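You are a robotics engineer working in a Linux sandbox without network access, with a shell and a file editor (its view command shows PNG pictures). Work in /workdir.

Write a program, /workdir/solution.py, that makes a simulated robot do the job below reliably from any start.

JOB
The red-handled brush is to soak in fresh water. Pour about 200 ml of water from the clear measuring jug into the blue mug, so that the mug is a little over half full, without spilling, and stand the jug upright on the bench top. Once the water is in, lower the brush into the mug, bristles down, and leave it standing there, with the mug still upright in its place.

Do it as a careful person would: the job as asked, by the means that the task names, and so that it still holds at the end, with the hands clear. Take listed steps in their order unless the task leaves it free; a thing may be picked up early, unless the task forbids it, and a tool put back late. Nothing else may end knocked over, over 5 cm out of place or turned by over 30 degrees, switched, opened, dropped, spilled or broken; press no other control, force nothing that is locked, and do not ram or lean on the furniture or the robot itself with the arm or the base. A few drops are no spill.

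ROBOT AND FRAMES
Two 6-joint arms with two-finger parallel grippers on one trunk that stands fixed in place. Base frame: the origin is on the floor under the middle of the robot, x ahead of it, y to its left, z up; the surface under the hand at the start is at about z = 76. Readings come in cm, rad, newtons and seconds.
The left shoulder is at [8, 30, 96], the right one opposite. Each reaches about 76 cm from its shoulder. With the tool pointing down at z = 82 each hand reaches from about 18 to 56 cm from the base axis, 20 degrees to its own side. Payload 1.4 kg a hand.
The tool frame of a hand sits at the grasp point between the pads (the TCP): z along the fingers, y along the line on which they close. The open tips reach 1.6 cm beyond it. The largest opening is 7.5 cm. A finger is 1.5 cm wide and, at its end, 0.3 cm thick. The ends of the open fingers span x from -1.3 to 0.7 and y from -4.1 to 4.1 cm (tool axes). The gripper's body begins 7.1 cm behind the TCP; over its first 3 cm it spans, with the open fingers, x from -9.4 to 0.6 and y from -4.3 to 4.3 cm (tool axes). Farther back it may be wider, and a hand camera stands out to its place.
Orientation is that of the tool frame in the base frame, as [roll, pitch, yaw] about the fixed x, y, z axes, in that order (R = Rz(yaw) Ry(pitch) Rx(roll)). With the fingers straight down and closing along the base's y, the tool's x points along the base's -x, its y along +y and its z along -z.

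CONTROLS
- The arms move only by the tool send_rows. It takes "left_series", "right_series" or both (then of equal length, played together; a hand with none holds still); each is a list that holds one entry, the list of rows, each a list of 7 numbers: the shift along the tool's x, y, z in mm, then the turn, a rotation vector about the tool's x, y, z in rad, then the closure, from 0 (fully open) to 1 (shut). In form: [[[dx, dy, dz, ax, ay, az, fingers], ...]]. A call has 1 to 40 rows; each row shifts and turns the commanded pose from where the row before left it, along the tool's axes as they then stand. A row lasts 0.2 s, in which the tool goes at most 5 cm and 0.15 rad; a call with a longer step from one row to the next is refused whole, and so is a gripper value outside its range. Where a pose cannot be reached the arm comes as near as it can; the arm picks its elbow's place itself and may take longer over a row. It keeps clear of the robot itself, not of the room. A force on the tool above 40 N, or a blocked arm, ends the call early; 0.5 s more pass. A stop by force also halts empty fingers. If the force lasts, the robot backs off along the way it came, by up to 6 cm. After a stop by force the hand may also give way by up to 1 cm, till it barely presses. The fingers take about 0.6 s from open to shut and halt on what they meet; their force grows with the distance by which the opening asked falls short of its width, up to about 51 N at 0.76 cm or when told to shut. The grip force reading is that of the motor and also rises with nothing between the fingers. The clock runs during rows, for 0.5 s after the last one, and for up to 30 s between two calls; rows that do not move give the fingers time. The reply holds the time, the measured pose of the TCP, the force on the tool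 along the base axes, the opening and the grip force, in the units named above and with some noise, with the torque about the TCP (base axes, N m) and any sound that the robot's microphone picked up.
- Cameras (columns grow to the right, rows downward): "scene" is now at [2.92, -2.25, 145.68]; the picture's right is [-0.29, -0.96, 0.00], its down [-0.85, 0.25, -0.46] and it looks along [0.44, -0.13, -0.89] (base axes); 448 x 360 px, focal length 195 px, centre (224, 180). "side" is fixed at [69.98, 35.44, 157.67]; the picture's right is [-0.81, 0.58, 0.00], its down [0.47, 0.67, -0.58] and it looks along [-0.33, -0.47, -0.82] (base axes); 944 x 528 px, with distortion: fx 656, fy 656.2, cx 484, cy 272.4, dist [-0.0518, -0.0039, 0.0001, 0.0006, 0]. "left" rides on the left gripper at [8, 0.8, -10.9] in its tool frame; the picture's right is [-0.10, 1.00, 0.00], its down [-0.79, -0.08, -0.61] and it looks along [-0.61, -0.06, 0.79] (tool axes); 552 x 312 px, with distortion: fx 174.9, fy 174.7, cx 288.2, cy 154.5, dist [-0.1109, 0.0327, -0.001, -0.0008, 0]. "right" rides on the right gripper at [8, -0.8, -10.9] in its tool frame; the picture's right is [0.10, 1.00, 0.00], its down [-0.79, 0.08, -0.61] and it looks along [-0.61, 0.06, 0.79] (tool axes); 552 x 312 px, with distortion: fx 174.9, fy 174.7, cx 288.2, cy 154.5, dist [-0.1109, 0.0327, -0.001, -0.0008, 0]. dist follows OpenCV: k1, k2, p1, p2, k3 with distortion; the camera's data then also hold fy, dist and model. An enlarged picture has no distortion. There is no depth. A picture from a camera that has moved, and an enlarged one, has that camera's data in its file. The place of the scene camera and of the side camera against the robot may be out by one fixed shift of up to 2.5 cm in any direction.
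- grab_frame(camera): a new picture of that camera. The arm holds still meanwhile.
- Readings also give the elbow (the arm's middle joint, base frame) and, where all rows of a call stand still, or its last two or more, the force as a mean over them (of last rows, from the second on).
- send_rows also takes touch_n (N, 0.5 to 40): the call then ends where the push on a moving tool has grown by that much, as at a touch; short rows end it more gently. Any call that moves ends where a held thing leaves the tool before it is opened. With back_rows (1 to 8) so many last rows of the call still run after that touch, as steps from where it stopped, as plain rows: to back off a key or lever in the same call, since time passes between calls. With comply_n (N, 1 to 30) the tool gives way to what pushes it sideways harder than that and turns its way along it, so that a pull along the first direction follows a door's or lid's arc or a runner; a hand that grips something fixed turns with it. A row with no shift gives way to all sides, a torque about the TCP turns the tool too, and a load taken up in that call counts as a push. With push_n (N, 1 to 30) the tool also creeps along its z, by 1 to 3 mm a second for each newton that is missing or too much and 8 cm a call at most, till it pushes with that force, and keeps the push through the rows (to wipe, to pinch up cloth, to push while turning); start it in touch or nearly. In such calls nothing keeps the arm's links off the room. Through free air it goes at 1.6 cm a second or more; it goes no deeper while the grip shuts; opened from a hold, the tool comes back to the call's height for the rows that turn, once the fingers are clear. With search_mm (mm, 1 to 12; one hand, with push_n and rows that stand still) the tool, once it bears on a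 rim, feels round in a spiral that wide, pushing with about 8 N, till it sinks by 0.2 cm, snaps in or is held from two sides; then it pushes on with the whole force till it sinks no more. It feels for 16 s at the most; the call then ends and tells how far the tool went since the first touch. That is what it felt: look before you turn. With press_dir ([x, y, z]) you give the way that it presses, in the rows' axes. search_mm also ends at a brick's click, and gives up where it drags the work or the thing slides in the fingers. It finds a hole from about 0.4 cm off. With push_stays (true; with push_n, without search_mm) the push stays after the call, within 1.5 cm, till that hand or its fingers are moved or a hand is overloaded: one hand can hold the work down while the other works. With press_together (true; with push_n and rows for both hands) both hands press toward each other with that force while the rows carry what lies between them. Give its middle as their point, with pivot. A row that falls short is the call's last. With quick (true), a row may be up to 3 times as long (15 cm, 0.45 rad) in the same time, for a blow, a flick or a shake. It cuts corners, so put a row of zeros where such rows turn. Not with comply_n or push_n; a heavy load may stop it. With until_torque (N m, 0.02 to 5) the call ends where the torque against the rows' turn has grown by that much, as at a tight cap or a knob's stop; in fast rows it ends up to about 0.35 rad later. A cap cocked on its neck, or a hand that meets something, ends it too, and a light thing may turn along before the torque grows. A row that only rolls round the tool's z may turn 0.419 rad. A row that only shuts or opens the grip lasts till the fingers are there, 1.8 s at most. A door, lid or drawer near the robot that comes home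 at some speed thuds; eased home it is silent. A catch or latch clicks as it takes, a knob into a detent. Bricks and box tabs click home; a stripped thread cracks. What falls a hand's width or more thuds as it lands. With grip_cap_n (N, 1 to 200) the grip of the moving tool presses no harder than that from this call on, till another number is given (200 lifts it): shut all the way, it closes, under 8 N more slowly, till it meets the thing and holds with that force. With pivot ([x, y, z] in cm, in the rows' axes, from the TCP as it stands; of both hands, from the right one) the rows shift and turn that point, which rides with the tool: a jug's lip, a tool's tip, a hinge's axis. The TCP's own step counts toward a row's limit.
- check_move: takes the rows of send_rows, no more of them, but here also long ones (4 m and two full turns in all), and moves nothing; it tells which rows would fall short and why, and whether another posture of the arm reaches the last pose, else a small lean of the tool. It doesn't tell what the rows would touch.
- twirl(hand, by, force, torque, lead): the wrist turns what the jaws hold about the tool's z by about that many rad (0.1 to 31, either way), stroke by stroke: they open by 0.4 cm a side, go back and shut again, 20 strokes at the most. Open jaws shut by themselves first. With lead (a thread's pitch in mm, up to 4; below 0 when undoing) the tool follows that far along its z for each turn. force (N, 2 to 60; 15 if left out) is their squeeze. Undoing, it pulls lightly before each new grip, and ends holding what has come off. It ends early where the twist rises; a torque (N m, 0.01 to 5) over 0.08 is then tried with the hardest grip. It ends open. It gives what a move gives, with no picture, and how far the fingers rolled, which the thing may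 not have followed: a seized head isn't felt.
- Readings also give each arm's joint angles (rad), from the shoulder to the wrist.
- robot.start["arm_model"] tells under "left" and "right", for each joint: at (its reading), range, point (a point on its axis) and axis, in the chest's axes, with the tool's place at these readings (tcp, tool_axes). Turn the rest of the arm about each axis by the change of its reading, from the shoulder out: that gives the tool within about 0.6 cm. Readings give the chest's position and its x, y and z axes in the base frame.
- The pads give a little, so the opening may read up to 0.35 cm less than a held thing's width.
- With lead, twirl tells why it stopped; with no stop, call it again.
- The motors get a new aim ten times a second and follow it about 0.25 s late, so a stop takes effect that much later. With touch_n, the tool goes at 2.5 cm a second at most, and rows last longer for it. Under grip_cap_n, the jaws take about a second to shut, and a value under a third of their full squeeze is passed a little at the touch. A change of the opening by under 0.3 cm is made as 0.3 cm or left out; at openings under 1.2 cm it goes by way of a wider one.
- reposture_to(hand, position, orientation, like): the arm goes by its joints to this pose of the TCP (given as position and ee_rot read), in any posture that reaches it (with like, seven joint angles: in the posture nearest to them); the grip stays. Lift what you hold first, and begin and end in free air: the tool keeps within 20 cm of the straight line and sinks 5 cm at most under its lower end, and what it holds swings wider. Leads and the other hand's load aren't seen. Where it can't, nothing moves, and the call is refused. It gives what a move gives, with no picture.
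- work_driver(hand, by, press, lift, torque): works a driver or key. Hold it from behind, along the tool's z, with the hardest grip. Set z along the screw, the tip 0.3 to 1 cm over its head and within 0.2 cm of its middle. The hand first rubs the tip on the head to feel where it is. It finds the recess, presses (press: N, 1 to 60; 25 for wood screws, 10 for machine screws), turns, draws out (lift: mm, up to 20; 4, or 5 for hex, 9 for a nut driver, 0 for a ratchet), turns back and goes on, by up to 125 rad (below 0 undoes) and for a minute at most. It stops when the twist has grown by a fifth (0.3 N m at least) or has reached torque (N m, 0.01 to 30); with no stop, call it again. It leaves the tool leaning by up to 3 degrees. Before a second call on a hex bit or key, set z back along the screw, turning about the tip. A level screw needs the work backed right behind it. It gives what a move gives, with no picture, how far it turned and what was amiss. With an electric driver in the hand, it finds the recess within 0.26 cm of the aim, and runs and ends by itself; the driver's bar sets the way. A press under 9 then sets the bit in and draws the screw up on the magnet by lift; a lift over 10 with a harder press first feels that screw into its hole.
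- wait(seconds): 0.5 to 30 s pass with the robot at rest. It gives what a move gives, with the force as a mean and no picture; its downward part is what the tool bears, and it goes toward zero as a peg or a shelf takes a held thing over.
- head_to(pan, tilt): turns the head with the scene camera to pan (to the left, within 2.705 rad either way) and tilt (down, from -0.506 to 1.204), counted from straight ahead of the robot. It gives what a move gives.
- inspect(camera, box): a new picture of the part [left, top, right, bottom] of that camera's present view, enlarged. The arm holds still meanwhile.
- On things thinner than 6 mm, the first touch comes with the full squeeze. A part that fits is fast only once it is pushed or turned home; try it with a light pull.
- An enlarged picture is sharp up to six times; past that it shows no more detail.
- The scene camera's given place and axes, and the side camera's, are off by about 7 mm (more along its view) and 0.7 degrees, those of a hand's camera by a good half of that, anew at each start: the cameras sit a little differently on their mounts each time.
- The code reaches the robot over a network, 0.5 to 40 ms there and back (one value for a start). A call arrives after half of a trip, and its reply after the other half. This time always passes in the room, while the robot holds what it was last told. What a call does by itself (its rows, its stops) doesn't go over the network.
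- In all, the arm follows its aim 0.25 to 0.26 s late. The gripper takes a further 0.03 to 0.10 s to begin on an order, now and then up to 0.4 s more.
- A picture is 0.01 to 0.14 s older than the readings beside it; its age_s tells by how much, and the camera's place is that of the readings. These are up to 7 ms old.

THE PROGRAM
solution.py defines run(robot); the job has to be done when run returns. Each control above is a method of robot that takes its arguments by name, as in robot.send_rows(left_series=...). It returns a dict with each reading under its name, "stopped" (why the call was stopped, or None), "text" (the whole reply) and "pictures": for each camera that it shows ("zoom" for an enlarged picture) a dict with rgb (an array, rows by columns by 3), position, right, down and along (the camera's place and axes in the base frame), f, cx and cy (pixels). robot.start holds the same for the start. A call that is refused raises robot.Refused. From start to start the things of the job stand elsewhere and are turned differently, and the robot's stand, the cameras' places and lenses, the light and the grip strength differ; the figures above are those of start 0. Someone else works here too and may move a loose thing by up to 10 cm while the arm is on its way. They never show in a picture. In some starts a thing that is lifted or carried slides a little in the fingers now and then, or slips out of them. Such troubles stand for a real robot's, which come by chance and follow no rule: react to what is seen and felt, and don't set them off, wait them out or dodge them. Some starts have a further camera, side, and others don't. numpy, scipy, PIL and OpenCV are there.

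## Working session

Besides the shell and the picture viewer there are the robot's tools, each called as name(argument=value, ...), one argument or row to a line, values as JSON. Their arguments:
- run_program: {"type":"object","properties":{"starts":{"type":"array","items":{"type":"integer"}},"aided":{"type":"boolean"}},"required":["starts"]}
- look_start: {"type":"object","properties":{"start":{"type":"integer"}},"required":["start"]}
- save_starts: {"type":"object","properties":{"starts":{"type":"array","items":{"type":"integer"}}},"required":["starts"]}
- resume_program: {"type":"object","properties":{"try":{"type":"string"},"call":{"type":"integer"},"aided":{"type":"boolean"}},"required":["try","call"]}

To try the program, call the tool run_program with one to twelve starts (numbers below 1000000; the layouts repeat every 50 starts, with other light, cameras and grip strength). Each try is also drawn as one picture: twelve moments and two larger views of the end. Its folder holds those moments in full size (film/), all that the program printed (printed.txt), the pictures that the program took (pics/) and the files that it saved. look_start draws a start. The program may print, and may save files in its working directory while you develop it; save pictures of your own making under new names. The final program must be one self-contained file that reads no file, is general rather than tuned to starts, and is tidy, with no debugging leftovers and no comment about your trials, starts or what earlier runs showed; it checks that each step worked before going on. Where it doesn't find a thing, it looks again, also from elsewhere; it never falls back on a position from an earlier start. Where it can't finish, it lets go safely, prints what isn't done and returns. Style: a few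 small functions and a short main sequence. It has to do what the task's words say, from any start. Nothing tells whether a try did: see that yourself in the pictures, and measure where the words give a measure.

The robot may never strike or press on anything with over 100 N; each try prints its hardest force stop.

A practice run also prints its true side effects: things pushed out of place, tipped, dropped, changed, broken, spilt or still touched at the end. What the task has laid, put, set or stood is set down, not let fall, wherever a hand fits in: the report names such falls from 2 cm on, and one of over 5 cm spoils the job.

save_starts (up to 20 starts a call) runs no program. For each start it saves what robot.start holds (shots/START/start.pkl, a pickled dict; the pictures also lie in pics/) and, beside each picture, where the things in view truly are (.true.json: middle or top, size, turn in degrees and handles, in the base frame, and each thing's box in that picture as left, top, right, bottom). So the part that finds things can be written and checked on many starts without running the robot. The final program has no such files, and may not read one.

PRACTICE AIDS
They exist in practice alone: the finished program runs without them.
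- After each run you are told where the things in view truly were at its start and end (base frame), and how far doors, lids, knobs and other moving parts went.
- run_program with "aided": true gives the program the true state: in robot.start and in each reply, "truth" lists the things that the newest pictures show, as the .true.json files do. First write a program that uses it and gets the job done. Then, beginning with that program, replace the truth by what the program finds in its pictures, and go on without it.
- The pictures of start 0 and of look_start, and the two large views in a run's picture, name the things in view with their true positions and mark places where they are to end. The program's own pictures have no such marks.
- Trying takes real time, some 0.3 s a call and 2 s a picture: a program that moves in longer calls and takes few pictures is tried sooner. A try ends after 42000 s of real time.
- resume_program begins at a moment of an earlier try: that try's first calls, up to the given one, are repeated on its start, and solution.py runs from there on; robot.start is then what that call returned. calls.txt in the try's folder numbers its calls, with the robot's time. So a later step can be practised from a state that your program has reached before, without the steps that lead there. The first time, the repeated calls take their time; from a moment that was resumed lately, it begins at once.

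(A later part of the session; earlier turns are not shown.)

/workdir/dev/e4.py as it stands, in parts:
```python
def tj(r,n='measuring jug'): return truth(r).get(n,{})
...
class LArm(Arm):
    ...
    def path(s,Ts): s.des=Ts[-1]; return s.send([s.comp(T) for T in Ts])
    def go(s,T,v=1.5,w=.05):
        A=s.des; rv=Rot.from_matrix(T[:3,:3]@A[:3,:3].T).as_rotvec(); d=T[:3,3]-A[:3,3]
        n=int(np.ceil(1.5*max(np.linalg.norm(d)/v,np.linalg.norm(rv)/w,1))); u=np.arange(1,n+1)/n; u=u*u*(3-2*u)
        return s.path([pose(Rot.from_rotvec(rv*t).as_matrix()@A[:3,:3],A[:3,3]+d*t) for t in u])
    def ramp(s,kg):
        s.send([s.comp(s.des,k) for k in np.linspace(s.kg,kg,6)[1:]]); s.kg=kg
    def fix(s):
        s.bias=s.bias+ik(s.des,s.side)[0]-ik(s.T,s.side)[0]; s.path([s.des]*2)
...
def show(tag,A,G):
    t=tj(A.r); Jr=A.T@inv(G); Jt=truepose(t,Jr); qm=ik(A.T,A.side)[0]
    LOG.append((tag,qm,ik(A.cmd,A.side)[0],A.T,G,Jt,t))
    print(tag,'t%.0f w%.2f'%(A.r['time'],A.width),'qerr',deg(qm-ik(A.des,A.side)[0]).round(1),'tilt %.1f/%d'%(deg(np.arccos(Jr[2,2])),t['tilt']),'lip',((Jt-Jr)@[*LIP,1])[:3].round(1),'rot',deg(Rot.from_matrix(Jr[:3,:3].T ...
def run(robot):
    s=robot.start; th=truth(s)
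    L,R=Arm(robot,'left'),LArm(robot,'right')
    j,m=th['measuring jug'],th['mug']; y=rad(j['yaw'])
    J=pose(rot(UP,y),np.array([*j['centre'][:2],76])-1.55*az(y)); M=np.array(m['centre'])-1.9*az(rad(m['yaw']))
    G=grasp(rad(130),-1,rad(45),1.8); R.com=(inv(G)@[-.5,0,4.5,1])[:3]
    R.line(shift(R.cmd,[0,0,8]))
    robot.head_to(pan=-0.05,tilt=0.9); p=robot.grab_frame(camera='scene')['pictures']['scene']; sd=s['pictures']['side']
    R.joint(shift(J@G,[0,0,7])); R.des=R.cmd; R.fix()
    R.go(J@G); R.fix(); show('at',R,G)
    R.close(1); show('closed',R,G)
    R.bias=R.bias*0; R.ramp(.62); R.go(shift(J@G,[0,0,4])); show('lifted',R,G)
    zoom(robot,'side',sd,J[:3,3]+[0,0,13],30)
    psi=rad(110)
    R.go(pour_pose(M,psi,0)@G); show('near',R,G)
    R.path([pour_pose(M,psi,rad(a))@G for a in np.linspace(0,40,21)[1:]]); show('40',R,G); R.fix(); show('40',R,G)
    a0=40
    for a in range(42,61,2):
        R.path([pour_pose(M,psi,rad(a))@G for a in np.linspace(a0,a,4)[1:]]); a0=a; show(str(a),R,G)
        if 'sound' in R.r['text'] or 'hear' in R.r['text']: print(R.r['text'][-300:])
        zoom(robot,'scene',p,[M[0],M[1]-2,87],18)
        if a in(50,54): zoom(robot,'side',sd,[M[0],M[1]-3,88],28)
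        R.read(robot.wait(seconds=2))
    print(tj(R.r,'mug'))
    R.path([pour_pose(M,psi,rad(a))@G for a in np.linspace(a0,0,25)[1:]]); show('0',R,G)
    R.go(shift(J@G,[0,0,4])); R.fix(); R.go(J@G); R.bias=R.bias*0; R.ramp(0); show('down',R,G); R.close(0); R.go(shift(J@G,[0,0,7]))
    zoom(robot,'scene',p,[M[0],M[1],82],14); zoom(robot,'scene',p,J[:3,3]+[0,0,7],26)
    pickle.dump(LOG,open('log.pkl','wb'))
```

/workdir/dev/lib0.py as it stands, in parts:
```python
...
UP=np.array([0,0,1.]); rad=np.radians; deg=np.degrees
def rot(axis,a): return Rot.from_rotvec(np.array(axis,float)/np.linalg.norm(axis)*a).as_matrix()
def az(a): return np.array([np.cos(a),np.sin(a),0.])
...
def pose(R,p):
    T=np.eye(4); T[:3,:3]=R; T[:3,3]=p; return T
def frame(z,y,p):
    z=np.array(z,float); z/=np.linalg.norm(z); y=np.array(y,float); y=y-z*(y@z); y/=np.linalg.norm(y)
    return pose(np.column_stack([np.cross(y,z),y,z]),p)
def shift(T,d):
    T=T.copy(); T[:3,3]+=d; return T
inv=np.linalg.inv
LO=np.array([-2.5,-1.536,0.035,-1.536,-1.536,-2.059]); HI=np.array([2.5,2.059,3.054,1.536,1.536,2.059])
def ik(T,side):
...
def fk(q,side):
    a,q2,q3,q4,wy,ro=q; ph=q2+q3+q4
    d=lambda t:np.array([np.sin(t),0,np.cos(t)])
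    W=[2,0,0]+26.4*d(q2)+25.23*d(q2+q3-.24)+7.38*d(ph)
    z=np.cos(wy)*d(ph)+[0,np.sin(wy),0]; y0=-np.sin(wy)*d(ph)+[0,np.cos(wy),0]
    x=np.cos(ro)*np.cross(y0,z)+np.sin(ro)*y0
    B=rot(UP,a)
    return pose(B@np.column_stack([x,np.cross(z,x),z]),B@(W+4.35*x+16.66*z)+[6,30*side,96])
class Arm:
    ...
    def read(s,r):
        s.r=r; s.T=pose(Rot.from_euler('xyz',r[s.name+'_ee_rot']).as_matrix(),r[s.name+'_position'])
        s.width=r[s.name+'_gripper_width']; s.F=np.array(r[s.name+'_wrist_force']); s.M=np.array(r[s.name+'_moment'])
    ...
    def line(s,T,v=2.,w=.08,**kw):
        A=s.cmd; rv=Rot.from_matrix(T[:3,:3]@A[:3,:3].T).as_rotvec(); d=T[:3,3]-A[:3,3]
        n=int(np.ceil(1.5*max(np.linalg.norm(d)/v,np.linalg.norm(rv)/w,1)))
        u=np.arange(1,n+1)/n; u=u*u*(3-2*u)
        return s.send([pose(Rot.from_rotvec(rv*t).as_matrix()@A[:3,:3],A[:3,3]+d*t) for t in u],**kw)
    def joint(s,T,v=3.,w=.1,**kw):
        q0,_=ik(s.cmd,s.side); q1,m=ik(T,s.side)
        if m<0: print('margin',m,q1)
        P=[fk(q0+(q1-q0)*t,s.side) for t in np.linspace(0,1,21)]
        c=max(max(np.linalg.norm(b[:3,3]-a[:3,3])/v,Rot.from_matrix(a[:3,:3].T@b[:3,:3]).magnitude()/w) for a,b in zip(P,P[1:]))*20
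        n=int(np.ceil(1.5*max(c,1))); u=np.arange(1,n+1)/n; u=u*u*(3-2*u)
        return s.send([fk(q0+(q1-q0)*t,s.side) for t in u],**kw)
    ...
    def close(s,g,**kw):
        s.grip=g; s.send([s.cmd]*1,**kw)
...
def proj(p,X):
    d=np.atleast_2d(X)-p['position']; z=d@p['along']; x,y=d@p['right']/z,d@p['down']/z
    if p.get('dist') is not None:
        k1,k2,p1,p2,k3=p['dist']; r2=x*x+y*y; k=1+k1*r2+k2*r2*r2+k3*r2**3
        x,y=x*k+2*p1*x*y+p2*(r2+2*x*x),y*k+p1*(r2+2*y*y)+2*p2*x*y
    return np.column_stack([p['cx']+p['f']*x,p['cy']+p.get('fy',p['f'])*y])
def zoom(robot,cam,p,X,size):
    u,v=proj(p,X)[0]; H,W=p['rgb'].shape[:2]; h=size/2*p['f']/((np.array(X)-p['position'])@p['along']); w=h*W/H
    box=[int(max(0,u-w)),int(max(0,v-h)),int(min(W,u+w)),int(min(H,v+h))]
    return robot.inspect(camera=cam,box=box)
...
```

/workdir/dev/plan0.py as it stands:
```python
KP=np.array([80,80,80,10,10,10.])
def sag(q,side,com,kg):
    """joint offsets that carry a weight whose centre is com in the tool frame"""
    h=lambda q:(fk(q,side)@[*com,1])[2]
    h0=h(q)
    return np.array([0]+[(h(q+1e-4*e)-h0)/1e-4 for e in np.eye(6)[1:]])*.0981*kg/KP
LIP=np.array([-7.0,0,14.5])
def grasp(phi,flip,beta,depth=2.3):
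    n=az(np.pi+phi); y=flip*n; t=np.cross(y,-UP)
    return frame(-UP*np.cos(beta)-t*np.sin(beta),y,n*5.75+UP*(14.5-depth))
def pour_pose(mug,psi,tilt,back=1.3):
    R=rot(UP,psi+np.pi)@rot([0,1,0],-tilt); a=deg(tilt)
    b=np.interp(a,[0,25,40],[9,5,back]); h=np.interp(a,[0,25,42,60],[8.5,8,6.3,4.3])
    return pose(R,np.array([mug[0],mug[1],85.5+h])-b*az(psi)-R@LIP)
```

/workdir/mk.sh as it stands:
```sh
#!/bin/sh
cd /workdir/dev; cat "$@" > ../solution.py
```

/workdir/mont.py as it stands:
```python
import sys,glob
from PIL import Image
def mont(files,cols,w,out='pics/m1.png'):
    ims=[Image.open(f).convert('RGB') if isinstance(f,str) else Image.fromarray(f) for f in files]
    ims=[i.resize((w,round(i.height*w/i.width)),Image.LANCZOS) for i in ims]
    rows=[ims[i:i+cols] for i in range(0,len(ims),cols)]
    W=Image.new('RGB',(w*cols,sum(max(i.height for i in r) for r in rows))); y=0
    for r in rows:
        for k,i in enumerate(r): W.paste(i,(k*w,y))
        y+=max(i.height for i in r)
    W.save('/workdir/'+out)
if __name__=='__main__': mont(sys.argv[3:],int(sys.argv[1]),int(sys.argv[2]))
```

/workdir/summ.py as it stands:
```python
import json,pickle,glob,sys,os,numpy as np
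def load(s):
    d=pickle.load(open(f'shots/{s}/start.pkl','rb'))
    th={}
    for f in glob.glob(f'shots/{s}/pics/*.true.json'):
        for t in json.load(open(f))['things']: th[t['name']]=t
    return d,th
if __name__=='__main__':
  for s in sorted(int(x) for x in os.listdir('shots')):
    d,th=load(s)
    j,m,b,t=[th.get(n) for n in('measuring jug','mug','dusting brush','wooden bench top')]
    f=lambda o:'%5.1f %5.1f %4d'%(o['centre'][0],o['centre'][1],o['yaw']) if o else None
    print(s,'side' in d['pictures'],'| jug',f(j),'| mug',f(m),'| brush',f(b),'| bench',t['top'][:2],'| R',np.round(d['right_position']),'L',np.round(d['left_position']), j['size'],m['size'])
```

View /workdir/pics/m1.png

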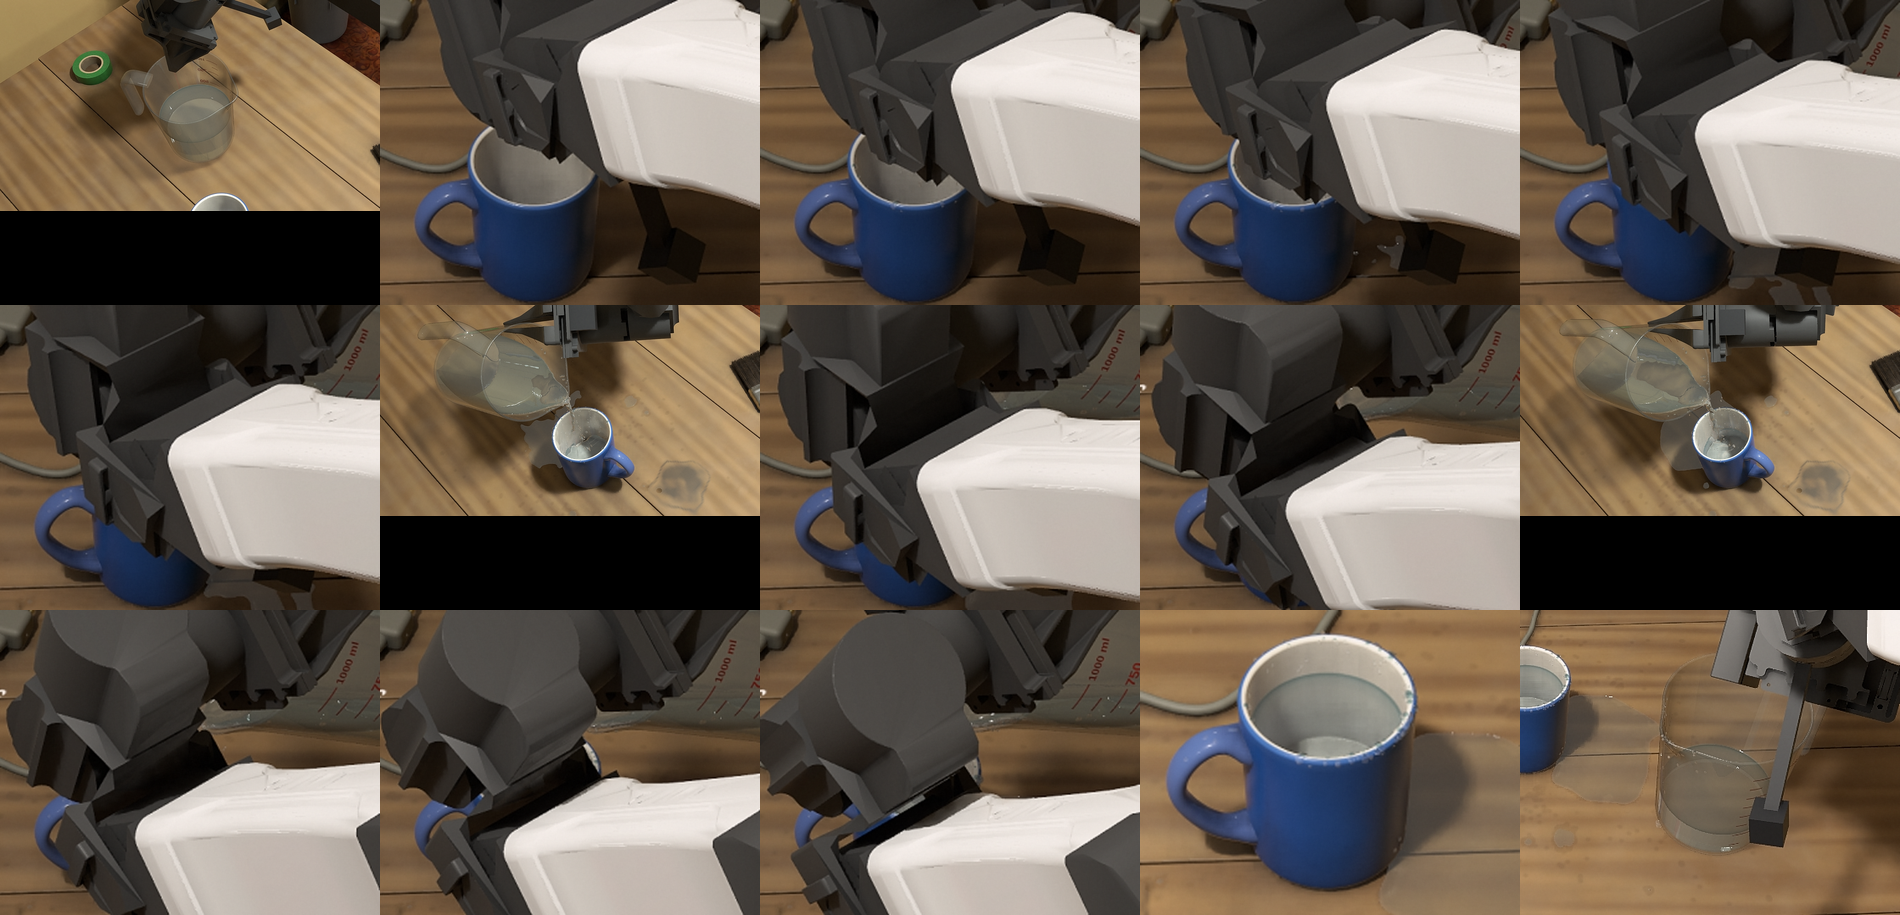

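```bash
cd /workdir; cat >> dev/plan0.py <<'E'
def pour_pose(mug,psi,tilt,back=.7):
    R=rot(UP,psi+np.pi)@rot([0,1,0],-tilt); a=deg(tilt)
    h=np.interp(a,[0,25,38,47,60],[17,12,7.,5.2,3.8])
    return pose(R,np.array([mug[0],mug[1],85.5+h])-back*az(psi)-R@LIP)
def segdist(P,a,b):
    t=np.clip((P-a)@(b-a)/((b-a)@(b-a)),0,1); return np.linalg.norm(P-a-t[:,None]*(b-a),axis=1).min()
def sight(T,side,mug):
    q=ik(T,side)[0]; d=lambda t:rot(UP,q[0])@np.array([np.sin(t),0,np.cos(t)])
    S=np.array([6,30*side,96])+2*az(q[0]); E=S+26.4*d(q[1]); J4=E+25.23*d(q[1]+q[2]-.24); W=J4+7.38*d(q[1:4].sum())
    t=lambda *p:(T@[*p,1])[:3]
    P=np.linspace([mug[0],mug[1],85.5],[4,0,147],40)
    return min(segdist(P,a,b)-r for a,b,r in[(E,J4,4.5),(J4,W,5),(W,t(-4.4,0,-9),5.5),(t(-4.4,0,-9),t(0,0,0),2.5),(t(8,0,-11),t(0,0,-11),1.5)])-3.5
E
cat > t1.py <<'E'
import sys,itertools; sys.path.insert(0,'dev')
exec(open('dev/lib0.py').read()+open('dev/plan0.py').read())
from summ import load
def marg(J,G,kg=.62,side=-1):
    T=J@G; q,m=ik(T,side)
    if m<0.0 or kg==0: return m
    qc=q+sag(q,side,(inv(G)@[-.5,0,4.5,1])[:3],kg)
    return min(m,ik(fk(qc,side),side)[1],(qc-LO).min(),(HI-qc).min(),qc[2]-.24-.25)
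if __name__=='__main__':
  GS=[(p*s,f,b) for p in range(60,136,15) for s in(1,-1) for f in(1,-1) for b in(20,35)]
  for s in range(50):
    d,th=load(s); j,m=th['measuring jug'],th['mug']; y=rad(j['yaw'])
    J=pose(rot(UP,y),np.array([*j['centre'][:2],76])-1.55*az(y)); M=np.array(m['centre'])-1.9*az(rad(m['yaw']))
    best=(-9,);anyb=(-9,);gb=-9
    for g in GS:
        G=grasp(rad(g[0]),g[1],rad(g[2]))
        m0=min(marg(J,G,0),marg(shift(J,[0,0,6]),G,0),marg(shift(J,[0,0,4]),G)); gb=max(gb,m0)
        for psi in range(-180,180,10):
            m1=9
            for t in(62,37):
                m1=min(m1,marg(pour_pose(M,rad(psi),rad(t)),G))
                if m1<min(best[0],anyb[0]) or m1<-.3: break
            else:
              v=min(sight(pour_pose(M,rad(psi),rad(t))@G,-1,M) for t in(45,60))
              if v<0: continue
              if m1>anyb[0]: anyb=(round(m1,2),g,psi,round(float(v),1))
              if min(m0,m1)>best[0]: best=(round(min(m0,m1),2),g,psi)
    print(s,j['yaw'],'dist %.0f %.0f'%(np.hypot(J[0,3]-6,J[1,3]+30),np.hypot(M[0]-6,M[1]+30)),'grasp %.2f'%gb,'direct',float(best[0]),best[1:],'any',float(anyb[0]),anyb[1:])
E
time python3 t1.py
```

```text
0 23.0 dist 43 63 grasp 1.03 direct 0.33 ((75, -1, 35), -140) any 0.33 ((75, -1, 35), -140, 0.1)
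1 163.0 dist 54 55 grasp 0.66 direct -0.82 ((135, -1, 20), -130) any 0.59 ((90, -1, 20), -160, 0.6)
2 62.0 dist 41 66 grasp 1.01 direct -0.02 ((90, -1, 35), -150) any -0.02 ((90, -1, 35), -150, 1.1)
3 88.0 dist 55 61 grasp 0.54 direct -0.75 ((75, -1, 35), -90) any 0.36 ((105, -1, 35), -160, 1.1)
4 143.0 dist 53 59 grasp 0.77 direct -0.86 ((135, -1, 20), -140) any 0.42 ((120, -1, 35), -150, 1.6)
5 -115.0 dist 40 56 grasp 1.02 direct 0.26 ((135, -1, 35), -150) any 0.58 ((75, -1, 20), -150, 0.4)
6 17.0 dist 33 63 grasp 0.89 direct 0.27 ((75, -1, 35), -140) any 0.27 ((75, -1, 35), -140, 0.1)
7 -142.0 dist 44 76 grasp 1.02 direct -9.0 () any -9.0 ()
8 166.0 dist 58 63 grasp 0.32 direct -1.32 ((105, -1, 20), -160) any 0.34 ((90, -1, 35), -150, 0.1)
9 102.0 dist 39 61 grasp 0.88 direct 0.36 ((75, -1, 35), -140) any 0.38 ((120, -1, 35), -180, 1.3)
10 -37.0 dist 53 65 grasp 0.76 direct 0.1 ((90, -1, 35), -160) any 0.1 ((90, -1, 35), -160, 0.8)
11 151.0 dist 48 65 grasp 0.98 direct -0.54 ((90, -1, 20), -170) any 0.12 ((75, -1, 35), -150, 0.0)
12 99.0 dist 48 64 grasp 0.82 direct -0.22 ((75, -1, 35), -140) any 0.22 ((75, -1, 35), -140, 0.2)
13 -30.0 dist 30 45 grasp 0.80 direct 0.72 ((120, -1, 20), -130) any 0.79 ((135, -1, 20), -140, 2.5)
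14 129.0 dist 39 60 grasp 0.89 direct 0.07 ((60, -1, 20), -120) any 0.41 ((120, -1, 35), -170, 0.0)
15 -158.0 dist 55 61 grasp 0.59 direct -0.45 ((135, -1, 20), -170) any 0.41 ((120, -1, 35), -170, 0.1)
16 -76.0 dist 46 65 grasp 0.87 direct 0.15 ((90, -1, 35), -160) any 0.15 ((90, -1, 35), -160, 0.6)
17 -89.0 dist 63 66 grasp -0.25 direct -0.25 ((135, -1, 35), 170) any 0.07 ((90, -1, 35), -160, 0.7)
18 67.0 dist 52 75 grasp 0.81 direct -9.0 () any -9.0 ()
19 -18.0 dist 40 64 grasp 1.02 direct 0.22 ((75, -1, 35), -150) any 0.22 ((75, -1, 35), -150, 0.1)
20 1.0 dist 40 63 grasp 1.01 direct 0.34 ((75, -1, 35), -140) any 0.34 ((75, -1, 35), -140, 0.1)
21 -105.0 dist 55 59 grasp 0.53 direct 0.25 ((135, -1, 35), -180) any 0.41 ((120, -1, 35), -170, 1.5)
22 100.0 dist 57 66 grasp 0.37 direct -1.07 ((75, -1, 35), -140) any -0.03 ((90, -1, 35), -150, 1.1)
23 167.0 dist 49 56 grasp 0.96 direct -0.61 ((90, -1, 20), -100) any 0.58 ((75, -1, 20), -150, 1.0)
24 12.0 dist 36 45 grasp 0.96 direct 0.66 ((60, -1, 20), -110) any 0.79 ((120, -1, 20), -130, 3.9)
25 -10.0 dist 60 53 grasp 0.08 direct 0.08 ((90, -1, 35), -140) any 0.65 ((60, -1, 20), -120, 0.7)
26 -22.0 dist 43 71 grasp 1.03 direct -9.0 () any -9.0 ()
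27 -21.0 dist 49 55 grasp 0.95 direct 0.51 ((135, -1, 35), -160) any 0.58 ((90, -1, 20), -160, 1.0)
28 32.0 dist 51 60 grasp 0.92 direct 0.34 ((75, -1, 35), -120) any 0.42 ((120, -1, 35), -170, 1.2)
29 -69.0 dist 46 69 grasp 0.82 direct -0.21 ((90, -1, 35), -160) any -0.21 ((90, -1, 35), -160, 0.0)
30 88.0 dist 63 62 grasp -0.17 direct -1.42 ((75, -1, 35), -140) any 0.37 ((105, -1, 35), -160, 0.5)
31 89.0 dist 56 61 grasp 0.47 direct -0.76 ((75, -1, 35), -90) any 0.37 ((105, -1, 35), -150, 1.0)
32 -61.0 dist 40 67 grasp 0.91 direct -0.04 ((105, -1, 35), -170) any -0.04 ((105, -1, 35), -170, 0.1)
33 69.0 dist 55 59 grasp 0.55 direct -0.42 ((75, -1, 35), -140) any 0.46 ((135, -1, 35), -180, 0.1)
34 53.0 dist 55 65 grasp 0.60 direct -0.04 ((75, -1, 35), -140) any 0.17 ((90, -1, 35), -160, 0.3)
35 -19.0 dist 61 53 grasp -0.01 direct -0.01 ((90, -1, 35), -80) any 0.63 ((60, -1, 20), -120, 0.6)
36 14.0 dist 36 54 grasp 0.95 direct 0.62 ((60, -1, 20), -130) any 0.62 ((60, -1, 20), -130, 0.4)
37 14.0 dist 53 54 grasp 0.73 direct 0.37 ((75, -1, 35), -90) any 0.59 ((90, -1, 20), -150, 1.5)
38 -114.0 dist 62 72 grasp -0.08 direct -9.0 () any -9.0 ()
39 152.0 dist 51 71 grasp 0.91 direct -9.0 () any -9.0 ()
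40 -145.0 dist 49 61 grasp 0.96 direct -0.21 ((135, -1, 20), -170) any 0.38 ((75, -1, 35), -120, 0.2)
41 120.0 dist 38 55 grasp 0.84 direct 0.26 ((60, -1, 20), -110) any 0.59 ((90, -1, 20), -160, 0.2)
42 141.0 dist 57 76 grasp 0.43 direct -9.0 () any -9.0 ()
43 52.0 dist 55 69 grasp 0.55 direct -0.23 ((75, -1, 35), -150) any -0.23 ((75, -1, 35), -150, 0.0)
44 67.0 dist 42 64 grasp 1.03 direct 0.24 ((90, -1, 35), -170) any 0.24 ((90, -1, 35), -170, 0.1)
45 103.0 dist 55 56 grasp 0.52 direct -0.98 ((60, -1, 20), -130) any 0.57 ((75, -1, 20), -150, 1.1)
46 43.0 dist 47 59 grasp 0.99 direct 0.37 ((105, -1, 35), -140) any 0.48 ((135, -1, 35), -180, 0.1)
47 -126.0 dist 52 62 grasp 0.83 direct 0.01 ((135, -1, 35), -180) any 0.35 ((75, -1, 35), -140, 0.2)
48 -141.0 dist 48 64 grasp 0.97 direct -0.39 ((135, -1, 35), -180) any 0.26 ((75, -1, 35), -140, 0.1)
49 -70.0 dist 48 61 grasp 0.87 direct 0.42 ((120, -1, 35), -180) any 0.42 ((120, -1, 35), -180, 0.4)
real	0m36.770s
user	0m34.763s
sys	0m0.261s
```

```bash
cd /workdir; python3 - <<'E'
s=open('dev/e4.py').read()
open('dev/lib1.py','w').write(s[:s.index('def run(robot)')])
E
cat > dev/e5.py <<'E'
def sidegrip(gam,deep,z):
    d=np.array([0,np.cos(gam),-np.sin(gam)])
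    return frame(d,[-1,0,0],np.array([9.62,0,z])+deep*d)
def run(robot):
    s=robot.start; sd=s['pictures']['side']
    R=LArm(robot,'right'); R.line(shift(R.cmd,[0,0,8]))
    R.des=R.cmd
    for gam,deep,z in((20,0,9),(20,1.5,9),(20,3,9),(45,1.5,8)):
        j=tj(R.r); y=rad(j['yaw']); J=pose(rot(UP,y),np.array([*j['centre'][:2],76])-1.55*az(y))
        G=sidegrip(rad(gam),deep,z); R.com=(inv(G)@[-.5,0,4.5,1])[:3]; R.bias=R.bias*0
        print('---',gam,deep,z,ik(J@G,-1))
        pre=shift(J@G,-(5+deep)*(J@G)[:3,2]); R.grip=1-2.6/7.5
        if deep==0: R.joint(shift(pre,[-3,0,10]))
        R.joint(pre); R.des=pre; R.fix(); R.go(J@G); R.fix(); show('at',R,G)
        R.close(1); show('closed',R,G)
        R.bias=R.bias*0; R.ramp(.62); R.go(shift(J@G,[0,0,4])); show('lifted',R,G)
        zoom(robot,'side',sd,J[:3,3]+[0,0,13],30); robot.grab_frame(camera='right')
        R.read(robot.wait(seconds=5)); show('waited',R,G)
        C=shift(J,[0,0,12])@pose(rot([0,1,0],-rad(30)),[0,0,0])
        R.go(C@G); show('30',R,G)
        R.go(shift(J@G,[0,0,4])); R.fix(); show('back',R,G); R.go(J@G); R.bias=R.bias*0; R.ramp(0); R.close(1-2.6/7.5); R.go(pre)
E
./mk.sh lib0.py plan0.py lib1.py e5.py
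```

```text
(no output)
```

run_program(
  starts=[16],
  aided=true,
)

```text
start 16: the program crashed; ended at 28 s after 15 calls; force stops 0; side effects: none; picture: runs/009_start16/film.png
truly, at the start (base frame, cm): measuring jug middle [51.6, -22.8, 83.2], turned -76.0 degrees; mug middle [62.9, -1.4, 80.7], turned 151.0 degrees; wooden bench top top [73.0, 25.0, 76.0], turned -90.0 degrees; dusting brush middle [39.6, 9.2, 76.8], turned -79.0 degrees; insulating tape middle [59.0, -45.0, 76.9], turned -90.0 degrees; right bench drawer middle [50.4, -11.0, 63.6], slid to 0.0 (shut 0.0, open 34.0); left bench drawer middle [50.4, 61.0, 63.6], slid to 0.0 (shut 0.0, open 34.0); swing knob middle [76.5, 51.5, 95.5], slid to 0.0 (shut 0.0, open 0.8); white fan head middle [80.5, 44.0, 92.0], turned -152.0 degrees; white guard nut middle [80.5, 44.0, 84.6], turned -152.0 degrees; rear fan guard middle [80.5, 44.0, 80.9], turned -152.0 degrees; motor shaft middle [80.5, 44.0, 80.6], turned to 0.0 degrees (shut 0.0, open 360.0); black speed dial middle [84.0, 26.5, 91.8], turned to 0.0 degrees (shut 0.0, open 135.0)
truly, at the end (base frame, cm): measuring jug middle [53.8, -23.4, 83.2], turned -43.0 degrees; mug middle [62.9, -1.4, 80.7], turned 151.0 degrees; wooden bench top top [73.0, 25.0, 76.0], turned -90.0 degrees; dusting brush middle [39.6, 9.2, 76.8], turned -79.0 degrees; insulating tape middle [59.0, -45.0, 76.9], turned -90.0 degrees; right bench drawer middle [50.4, -11.0, 63.6], slid to 0.0 (shut 0.0, open 34.0); left bench drawer middle [50.4, 61.0, 63.6], slid to 0.0 (shut 0.0, open 34.0); swing knob middle [76.5, 51.5, 95.5], slid to 0.0 (shut 0.0, open 0.8); white fan head middle [80.5, 44.0, 92.0], turned -152.0 degrees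; white guard nut middle [80.5, 44.0, 84.6], turned -152.0 degrees; rear fan guard middle [80.5, 44.0, 80.9], turned -152.0 degrees; black speed dial middle [84.0, 26.5, 91.8], turned to 0.0 degrees (shut 0.0, open 135.0)
truly, parts that move: right bench drawer slides from 0 (shut) to 340 (open) mm: 0 at the start, 0 to 0 on the way, 0 at the end; left bench drawer slides from 0 (shut) to 340 (open) mm: 0 at the start, 0 to 0 on the way, 0 at the end; swing knob slides from 0 (shut) to 8 (open) mm: 0 at the start, 0 to 0 on the way, 0 at the end; motor shaft turns from 0 (shut) to 360 (open) degrees: 0 at the start, 0 to 0 on the way, 0 at the end; black speed dial turns from 0 (shut) to 135 (open) degrees: 0 at the start, 0 to 0 on the way, 0 at the end
--- 20 0 9 (array([-0.12,  0.49,  2.36, -0.91,  0.34, -0.13]), np.float64(0.6239212344519165))
at t11 w2.62 qerr [-0.   0.2  0.1  0.2 -0.2  0.2] tilt 0.5/0 lip [-0.2 -0.1  0.1] rot [ 0. -0.  2.] Fz -1.5 {}
closed t12 w0.97 qerr [ 0.   0.3  0.1 -0.  -0.3  0.4] tilt 0.5/0 lip [-0.3 -0.1  0.2] rot [ 0. -0.  3.] Fz 0.5 {}
STOP stopped in row 4 (right hand): the held thing left the tool; the commanded pose is now the measured one []
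lifted t15 w0.00 qerr [ 0.  -1.5 -1.1 -4.8  1.5  3. ] tilt 7.2/0 lip [-2.6 -3.1 -7.9] rot [-7.  1. 32.] Fz 0.2 {}
waited t21 w0.00 qerr [-0.  -1.5 -1.1 -4.6  1.5  2.9] tilt 6.9/0 lip [-2.6 -3.1 -7.9] rot [-7.  1. 32.] Fz 0.0 {}
30 t25 w0.00 qerr [-0.4 -1.3 -1.3 -7.7  1.   1.8] tilt 30.3/0 lip [ -2.4  -9.6 -12.1] rot [-2. 30. 34.] Fz -3.3 {}
Traceback (most recent call last):
  File "solution.py", line 156, in run
    R.go(shift(J@G,[0,0,4])); R.fix(); show('back',R,G); R.go(J@G); R.bias=R.bias*0; R.ramp(0); R.close(1-2.6/7.5); R.go(pre)
                              ~~~~~^^
  File "solution.py", line 130, in fix
    s.bias=s.bias+ik(s.des,s.side)[0]-ik(s.T,s.side)[0]; s.path([s.des]*2)
                                                         ~~~~~~^^^^^^^^^^^
  File "solution.py", line 122, in path
    def path(s,Ts): s.des=Ts[-1]; return s.send([s.comp(T) for T in Ts])
                                         ~~~~~~^^^^^^^^^^^^^^^^^^^^^^^^^
  File "solution.py", line 49, in send
    r=s.robot.send_rows(**{s.name+'_series':[rows]},**kw); s.read(r)
Refused: row 1 steps farther than a row can; nothing moved
```

```bash
cd /workdir; cat > dev/e5.py <<'E'
def sidegrip(gam,deep,z):
    d=np.array([0,np.cos(gam),-np.sin(gam)])
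    return frame(d,[-1,0,0],np.array([9.62,0,z])+deep*d)
def backgrip(gam,deep,z):
    d=np.array([-np.cos(gam),0,-np.sin(gam)])
    return frame(d,[0,-1,0],np.array([9.62,0,z])+deep*d)
def run(robot):
    s=robot.start; sd=s['pictures']['side']
    R=LArm(robot,'right'); R.line(shift(R.cmd,[0,0,8]))
    R.des=R.cmd; side=tj(R.r)['yaw']<0; first=True
    for gam,deep,z in ((20,3.5,9),(40,3,9),(20,2.2,9)) if side else ((10,1.7,12.8),(30,1.8,12),(20,1.8,9),(60,2.5,10.5)):
        j=tj(R.r); y=rad(j['yaw']); J=pose(rot(UP,y),np.array([*j['centre'][:2],76])-1.55*az(y))
        G=(sidegrip if side else backgrip)(rad(gam),deep,z); R.com=(inv(G)@[-.5,0,4.5,1])[:3]; R.bias=R.bias*0
        print('---',gam,deep,z,ik(J@G,-1))
        op=1-2.4/7.5 if side else .3
        pre=shift(J@G,-(5+deep)*(J@G)[:3,2]); R.grip=op
        if first: R.joint(shift(pre,[-3,0,10])); first=False
        R.joint(pre); R.des=pre; R.fix(); R.go(J@G); R.fix(); show('at',R,G)
        R.close(1); show('closed',R,G)
        R.bias=R.bias*0; R.ramp(.62); R.go(shift(J@G,[0,0,4])); show('lifted',R,G)
        zoom(robot,'side',sd,J[:3,3]+[0,0,13],30)
        if R.width<.1: R.kg=0; R.close(op); R.line(pre); continue
        robot.grab_frame(camera='right')
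        R.read(robot.wait(seconds=5)); show('waited',R,G)
        C=shift(J,[0,0,10])@pose(rot([0,1,0],-rad(25)),[0,0,0])
        R.go(C@G); show('25',R,G)
        R.go(shift(J@G,[0,0,4])); show('back',R,G); R.go(J@G); R.bias=R.bias*0; R.ramp(0); R.close(op); R.go(pre)
E
./mk.sh lib0.py plan0.py lib1.py e5.py
```

```text
(no output)
```

run_program(
  starts=[16,8],
  aided=true,
)

```text
start 16: the program ran to its end; ended at 76 s after 44 calls; force stops 0; side effects: none; picture: runs/010_start16/film.png
truly, at the start (base frame, cm): measuring jug middle [51.6, -22.8, 83.2], turned -76.0 degrees; mug middle [62.9, -1.4, 80.7], turned 151.0 degrees; wooden bench top top [73.0, 25.0, 76.0], turned -90.0 degrees; dusting brush middle [39.6, 9.2, 76.8], turned -79.0 degrees; insulating tape middle [59.0, -45.0, 76.9], turned -90.0 degrees; right bench drawer middle [50.4, -11.0, 63.6], slid to 0.0 (shut 0.0, open 34.0); left bench drawer middle [50.4, 61.0, 63.6], slid to 0.0 (shut 0.0, open 34.0); swing knob middle [76.5, 51.5, 95.5], slid to 0.0 (shut 0.0, open 0.8); white fan head middle [80.5, 44.0, 92.0], turned -152.0 degrees; white guard nut middle [80.5, 44.0, 84.6], turned -152.0 degrees; rear fan guard middle [80.5, 44.0, 80.9], turned -152.0 degrees; motor shaft middle [80.5, 44.0, 80.6], turned to 0.0 degrees (shut 0.0, open 360.0); black speed dial middle [84.0, 26.5, 91.8], turned to 0.0 degrees (shut 0.0, open 135.0)
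truly, at the end (base frame, cm): measuring jug middle [59.2, -19.8, 83.2], turned -39.0 degrees; mug middle [62.9, -1.4, 80.7], turned 151.0 degrees; wooden bench top top [73.0, 25.0, 76.0], turned -90.0 degrees; dusting brush middle [39.6, 9.2, 76.8], turned -79.0 degrees; insulating tape middle [59.0, -45.0, 76.9], turned -90.0 degrees; right bench drawer middle [50.4, -11.0, 63.6], slid to 0.0 (shut 0.0, open 34.0); left bench drawer middle [50.4, 61.0, 63.6], slid to 0.0 (shut 0.0, open 34.0); swing knob middle [76.5, 51.5, 95.5], slid to 0.0 (shut 0.0, open 0.8); white fan head middle [80.5, 44.0, 92.0], turned -152.0 degrees; rear fan guard middle [80.5, 44.0, 80.9], turned -152.0 degrees; black speed dial middle [84.0, 26.5, 91.8], turned to 0.0 degrees (shut 0.0, open 135.0)
truly, parts that move: right bench drawer slides from 0 (shut) to 340 (open) mm: 0 at the start, 0 to 0 on the way, 0 at the end; left bench drawer slides from 0 (shut) to 340 (open) mm: 0 at the start, 0 to 0 on the way, 0 at the end; swing knob slides from 0 (shut) to 8 (open) mm: 0 at the start, 0 to 0 on the way, 0 at the end; motor shaft turns from 0 (shut) to 360 (open) degrees: 0 at the start, 0 to 0 on the way, 0 at the end; black speed dial turns from 0 (shut) to 135 (open) degrees: 0 at the start, 0 to 0 on the way, 0 at the end
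--- 20 3.5 9 (array([-0.09,  0.6 ,  2.22, -0.89,  0.31, -0.12]), np.float64(0.6452523755792332))
at t12 w2.42 qerr [-0.1  0.1 -0.  -0.1 -1.1  0.2] tilt 0.2/0 lip [-1.3 -0.9  0.2] rot [ 0.  0. 19.] Fz 2.2 {}
closed t13 w0.97 qerr [ 0.4  0.1 -0.1  0.1  0.5  0.5] tilt 0.6/0 lip [ 3.   0.8 -0.1] rot [-0. -0.  3.] Fz 0.3 {}
lifted t16 w0.97 qerr [0.  1.  0.7 1.  0.  0.3] tilt 2.7/3 lip [ 3.1  1.  -0.7] rot [-1. -1.  2.] Fz -10.0 {}
waited t21 w0.97 qerr [ 0.   1.   0.7  0.8 -0.   0.4] tilt 2.6/3 lip [ 3.1  1.  -0.6] rot [-1. -1.  2.] Fz -9.4 {}
25 t25 w0.99 qerr [-0.2  1.2  1.   0.7  0.1  0.2] tilt 24.6/26 lip [ 2.8  0.4 -1.1] rot [ 1. -2.  3.] Fz -10.2 {}
back t28 w0.97 qerr [ 0.1 -0.4  0.5  1.7 -0.5 -0.3] tilt 1.8/2 lip [ 2.9  1.  -1. ] rot [ 0. -1.  3.] Fz -5.4 {}
--- 40 3 9 (array([-0.04,  0.66,  1.79, -0.15,  0.24, -0.21]), np.float64(1.2674012295790975))
at t40 w2.33 qerr [-0.3 -0.2 -0.4 -0.5 -0.8  0.1] tilt 1.2/0 lip [-1.9 -1.3 -0.2] rot [-1.  1. 25.] Fz 3.1 {}
closed t42 w0.00 qerr [-0.1  0.3 -0.3 -0.8 -0.1  0.2] tilt 0.8/0 lip [-1.7 -1.3 -0.1] rot [-1.  0. 25.] Fz 2.8 {}
lifted t44 w0.00 qerr [-0.3 -1.1 -1.2 -3.5  2.3  2.2] tilt 6.1/0 lip [-2.5 -1.6 -7.1] rot [-6.  0. 28.] Fz -2.6 {}
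--- 20 2.2 9 (array([-0.12,  0.9 ,  1.51, -0.28,  0.87, -0.45]), np.float64(0.6621633255834226))
at t54 w2.40 qerr [-0.   0.1 -0.3  0.2 -0.2 -0.2] tilt 0.3/0 lip [-0.4 -1.  -0. ] rot [ 0.  0. 13.] Fz 2.1 {}
closed t55 w0.97 qerr [ 0.1  0.2 -0.5 -0.1  0.6  0.6] tilt 0.6/1 lip [ 1.1  1.4 -0.3] rot [ 0. -1.  3.] Fz 1.0 {}
lifted t58 w0.97 qerr [-0.1  1.4  0.4  0.7  0.2  0.1] tilt 2.5/3 lip [ 1.2  1.7 -0.7] rot [-2. -1.  3.] Fz -9.3 {}
waited t63 w0.97 qerr [-0.1  1.3  0.4  0.6  0.2  0.1] tilt 2.3/3 lip [ 1.2  1.7 -0.7] rot [-2. -1.  3.] Fz -9.3 {}
25 t66 w0.97 qerr [-0.2  1.4 -0.5  1.2  0.1  0.1] tilt 23.4/24 lip [ 1.2  1.3 -0.6] rot [-1. -0.  3.] Fz -7.3 {}
back t70 w0.97 qerr [ 0.1 -0.7  0.5  1.1 -0.8 -0.4] tilt 0.9/2 lip [ 1.1  1.7 -0.6] rot [-1. -1.  3.] Fz -4.5 {}

start 8: the program ran to its end; ended at 118 s after 66 calls; force stops 0; side effects: spilled 11 ml or g; something was spilt; picture: runs/010_start8/film.png
truly, at the start (base frame, cm): measuring jug middle [61.3, -19.5, 83.2], turned 166.0 degrees; mug middle [55.8, 9.2, 80.7], turned 102.0 degrees; wooden bench top top [73.0, 35.0, 76.0], turned -90.0 degrees; dusting brush middle [53.0, 22.0, 76.8], turned -180.0 degrees; insulating tape middle [59.0, -35.0, 76.9], turned -90.0 degrees; right bench drawer middle [50.4, -1.0, 63.6], slid to 0.0 (shut 0.0, open 34.0)
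truly, at the end (base frame, cm): measuring jug middle [59.6, -15.7, 83.2], turned 167.0 degrees; mug middle [55.8, 9.2, 80.7], turned 102.0 degrees; wooden bench top top [73.0, 35.0, 76.0], turned -90.0 degrees; dusting brush middle [53.0, 22.0, 76.8], turned -180.0 degrees; insulating tape middle [59.0, -35.0, 76.9], turned -90.0 degrees; right bench drawer middle [50.4, -1.0, 63.6], slid to 0.0 (shut 0.0, open 34.0)
truly, parts that move: right bench drawer slides from 0 (shut) to 340 (open) mm: 0 at the start, 0 to 0 on the way, 0 at the end
.19 qerr [-0.4 -0.7 -0.2  1.   0.4  0.1] tilt 0.1/16 lip [-0.3 -0.2 -3.8] rot [ -5. -15.  -0.] Fz -0.7 {}
--- 30 1.8 12 (array([ 0.42,  0.49,  2.  , -0.29, -0.55,  0.36]), np.float64(0.9874231709732406))
at t40 w5.28 qerr [-0.1 -0.1  0.1 -0.8  0.1 -0.3] tilt 0.7/0 lip [-0.2 -0.1 -0.5] rot [ 0. -1. -1.] Fz 1.7 {}
closed t42 w2.15 qerr [-0.1  0.  -0.4 -0.2  0.1 -0.9] tilt 0.6/1 lip [-0.4 -0.8 -0.2] rot [ 1. -0. -3.] Fz 1.0 {}
lifted t44 w2.15 qerr [-0.1  0.6  0.6 -2.1 -0.5 -0.5] tilt 0.9/20 lip [-0.5  0.4 -5.6] rot [  3. -21.   1.] Fz -9.7 {}
waited t50 w2.15 qerr [-0.1  0.6  0.4 -1.8 -0.6 -0.4] tilt 0.8/20 lip [-0.6  0.4 -5.6] rot [  3. -20.   1.] Fz -8.8 {}
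25 t53 w2.15 qerr [ 0.3 -1.1  1.2 -1.3 -1.2 -0.2] tilt 23.4/44 lip [-2.6  0.9 -4.9] rot [  0. -21.   0.] Fz -10.2 {}
back t57 w2.13 qerr [-0.3  1.1 -0.7 -1.1 -0.2 -0.1] tilt 0.7/20 lip [-0.7 -0.4 -5.6] rot [ -3. -20.  -1.] Fz -9.4 {}
--- 20 1.8 9 (array([ 0.49,  0.57,  2.21, -0.77, -0.65,  0.28]), np.float64(0.7668628073403769))
at t67 w5.22 qerr [ 0.   0.1 -0.2 -0.1  0.1 -0.1] tilt 0.2/0 lip [-0.1 -0.1 -0.1] rot [ 0. -0. -0.] Fz 2.1 {}
closed t68 w1.98 qerr [-0.1  0.2 -0.2 -0.1 -0.2 -1.3] tilt 1.2/4 lip [-0.4 -0.8  0.7] rot [ 2.  2. -4.] Fz 3.0 {}
lifted t72 w1.98 qerr [-0.2  1.2  0.2 -0.3 -0.8 -0.4] tilt 1.4/13 lip [ 0.6 -0.7 -3.8] rot [  2. -12.  -2.] Fz -10.1 {}
waited t77 w1.98 qerr [-0.2  1.2  0.2 -0.5 -0.8 -0.4] tilt 1.3/13 lip [ 0.7 -0.4 -3.7] rot [  3. -12.  -1.] Fz -9.5 {}
25 t80 w1.98 qerr [ 0.4 -0.8  1.  -0.7 -1.1 -0.4] tilt 24.1/36 lip [-0.9 -0.2 -3.9] rot [ -0. -12.  -2.] Fz -8.1 {}
back t84 w1.98 qerr [-0.4 -0.7 -0.8  2.   0.6  0.2] tilt 0.5/13 lip [ 0.4 -1.6 -3.6] rot [ -5. -11.  -3.] Fz -3.2 {}
--- 60 2.5 10.5 (array([ 0.37,  0.66,  1.53,  0.5 , -0.28,  0.51]), np.float64(1.0307670780940676))
at t96 w5.28 qerr [ 0.1  0.1 -0.5 -0.1  0.2  0.1] tilt 0.5/0 lip [-0.1 -0.3 -0.3] rot [ 0. -1. -0.] Fz 1.8 {}
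closed t98 w2.03 qerr [ 0.2  0.  -0.7 -0.7  0.1 -1. ] tilt 1.1/1 lip [-0.2 -1.7 -0.5] rot [-1. -1. -6.] Fz 2.7 {}
lifted t100 w2.01 qerr [ 0.   0.3 -0.  -3.2 -1.4 -0.4] tilt 3.1/17 lip [ 0.8 -1.8 -6.3] rot [ -4. -19.  -5.] Fz -6.6 {}
waited t106 w2.01 qerr [ 0.   0.2 -0.  -3.2 -1.4 -0.4] tilt 3.2/17 lip [ 1.  -1.3 -6.4] rot [  0. -20.  -4.] Fz -8.0 {}
25 t109 w2.01 qerr [  0.4  -7.6  17.4 -10.5  -1.2   0.6] tilt 23.8/53 lip [-2.8  0.6 -8.7] rot [  5. -29.  -1.] Fz -7.8 {}
back t112 w2.01 qerr [ 0.1 -1.4 -1.2 -1.7 -2.  -0.5] tilt 4.7/30 lip [  0.7  -1.9 -10.4] rot [ -7. -33.  -6.] Fz 0.7 {}
```

```bash
cd /workdir; python3 mont.py 3 620 $(ls runs/010_start16/pics/*zoom.png) $(ls runs/010_start16/pics/0??_right.png | tail -2)
```

```text
(no output)
```

View /workdir/pics/m1.png

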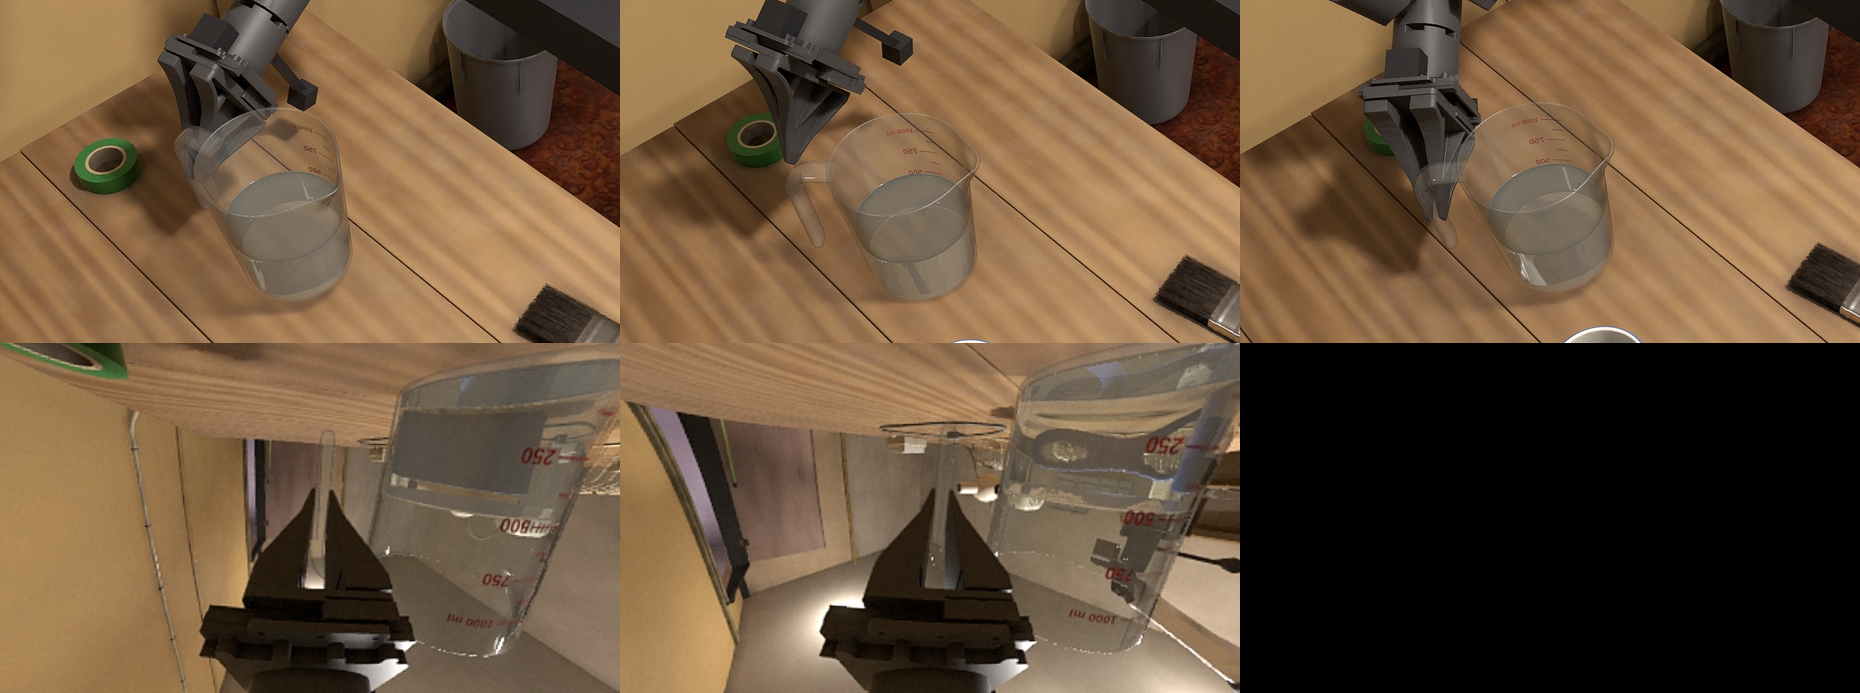

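```bash
cd /workdir; cat > v1.py <<'E'
import pickle,numpy as np,cv2,json,sys
sys.path.insert(0,'dev'); from lib0 import *
from mont import mont
from PIL import Image
def ortho(p,T,u,v,ur,vr,k=40):
    U,V=np.meshgrid(np.arange(ur[0],ur[1],1/k),np.arange(vr[1],vr[0],-1/k))
    X=T[:3,3]+U.reshape(-1,1)*T[:3,u]+V.reshape(-1,1)*T[:3,v]
    m=proj(p,X).reshape(*U.shape,2).astype(np.float32)-.5
    a=cv2.remap(p['rgb'],m[...,0],m[...,1],cv2.INTER_CUBIC)
    a=np.clip((a.astype(float)-a.mean())*1.8+128,0,255).astype(np.uint8)
    for x in range(ur[0],ur[1]):
        for y in range(vr[0],vr[1]+1): cv2.circle(a,(int((x-ur[0])*k),int((vr[1]-y)*k)),3 if x%5==0 and y%5==0 else 1,(255,255,0) if x==0 or y==0 else (0,255,255),-1)
    return a
p={k:np.array(v) for k,v in json.load(open('runs/005_start2/pics/019_zoom.json')).items()}; p['rgb']=np.array(Image.open('runs/005_start2/pics/019_zoom.png').convert('RGB'))
a=ortho(p,frame([1,-1,0],[0,0,1],[55.12,10.1,110.24]),0,2,(-13,7),(-13,5))
d=pickle.load(open('runs/007_start11/data.pkl','rb')); j=d['truth']['measuring jug']; y=rad(j['yaw'])
b=ortho(d['side'],pose(rot(UP,y),np.array([*j['centre'][:2],76])-1.55*az(y)),0,2,(-9,13),(-1,19))
mont([a,b],2,850)
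E
python3 v1.py
```

```text
(no output)
```

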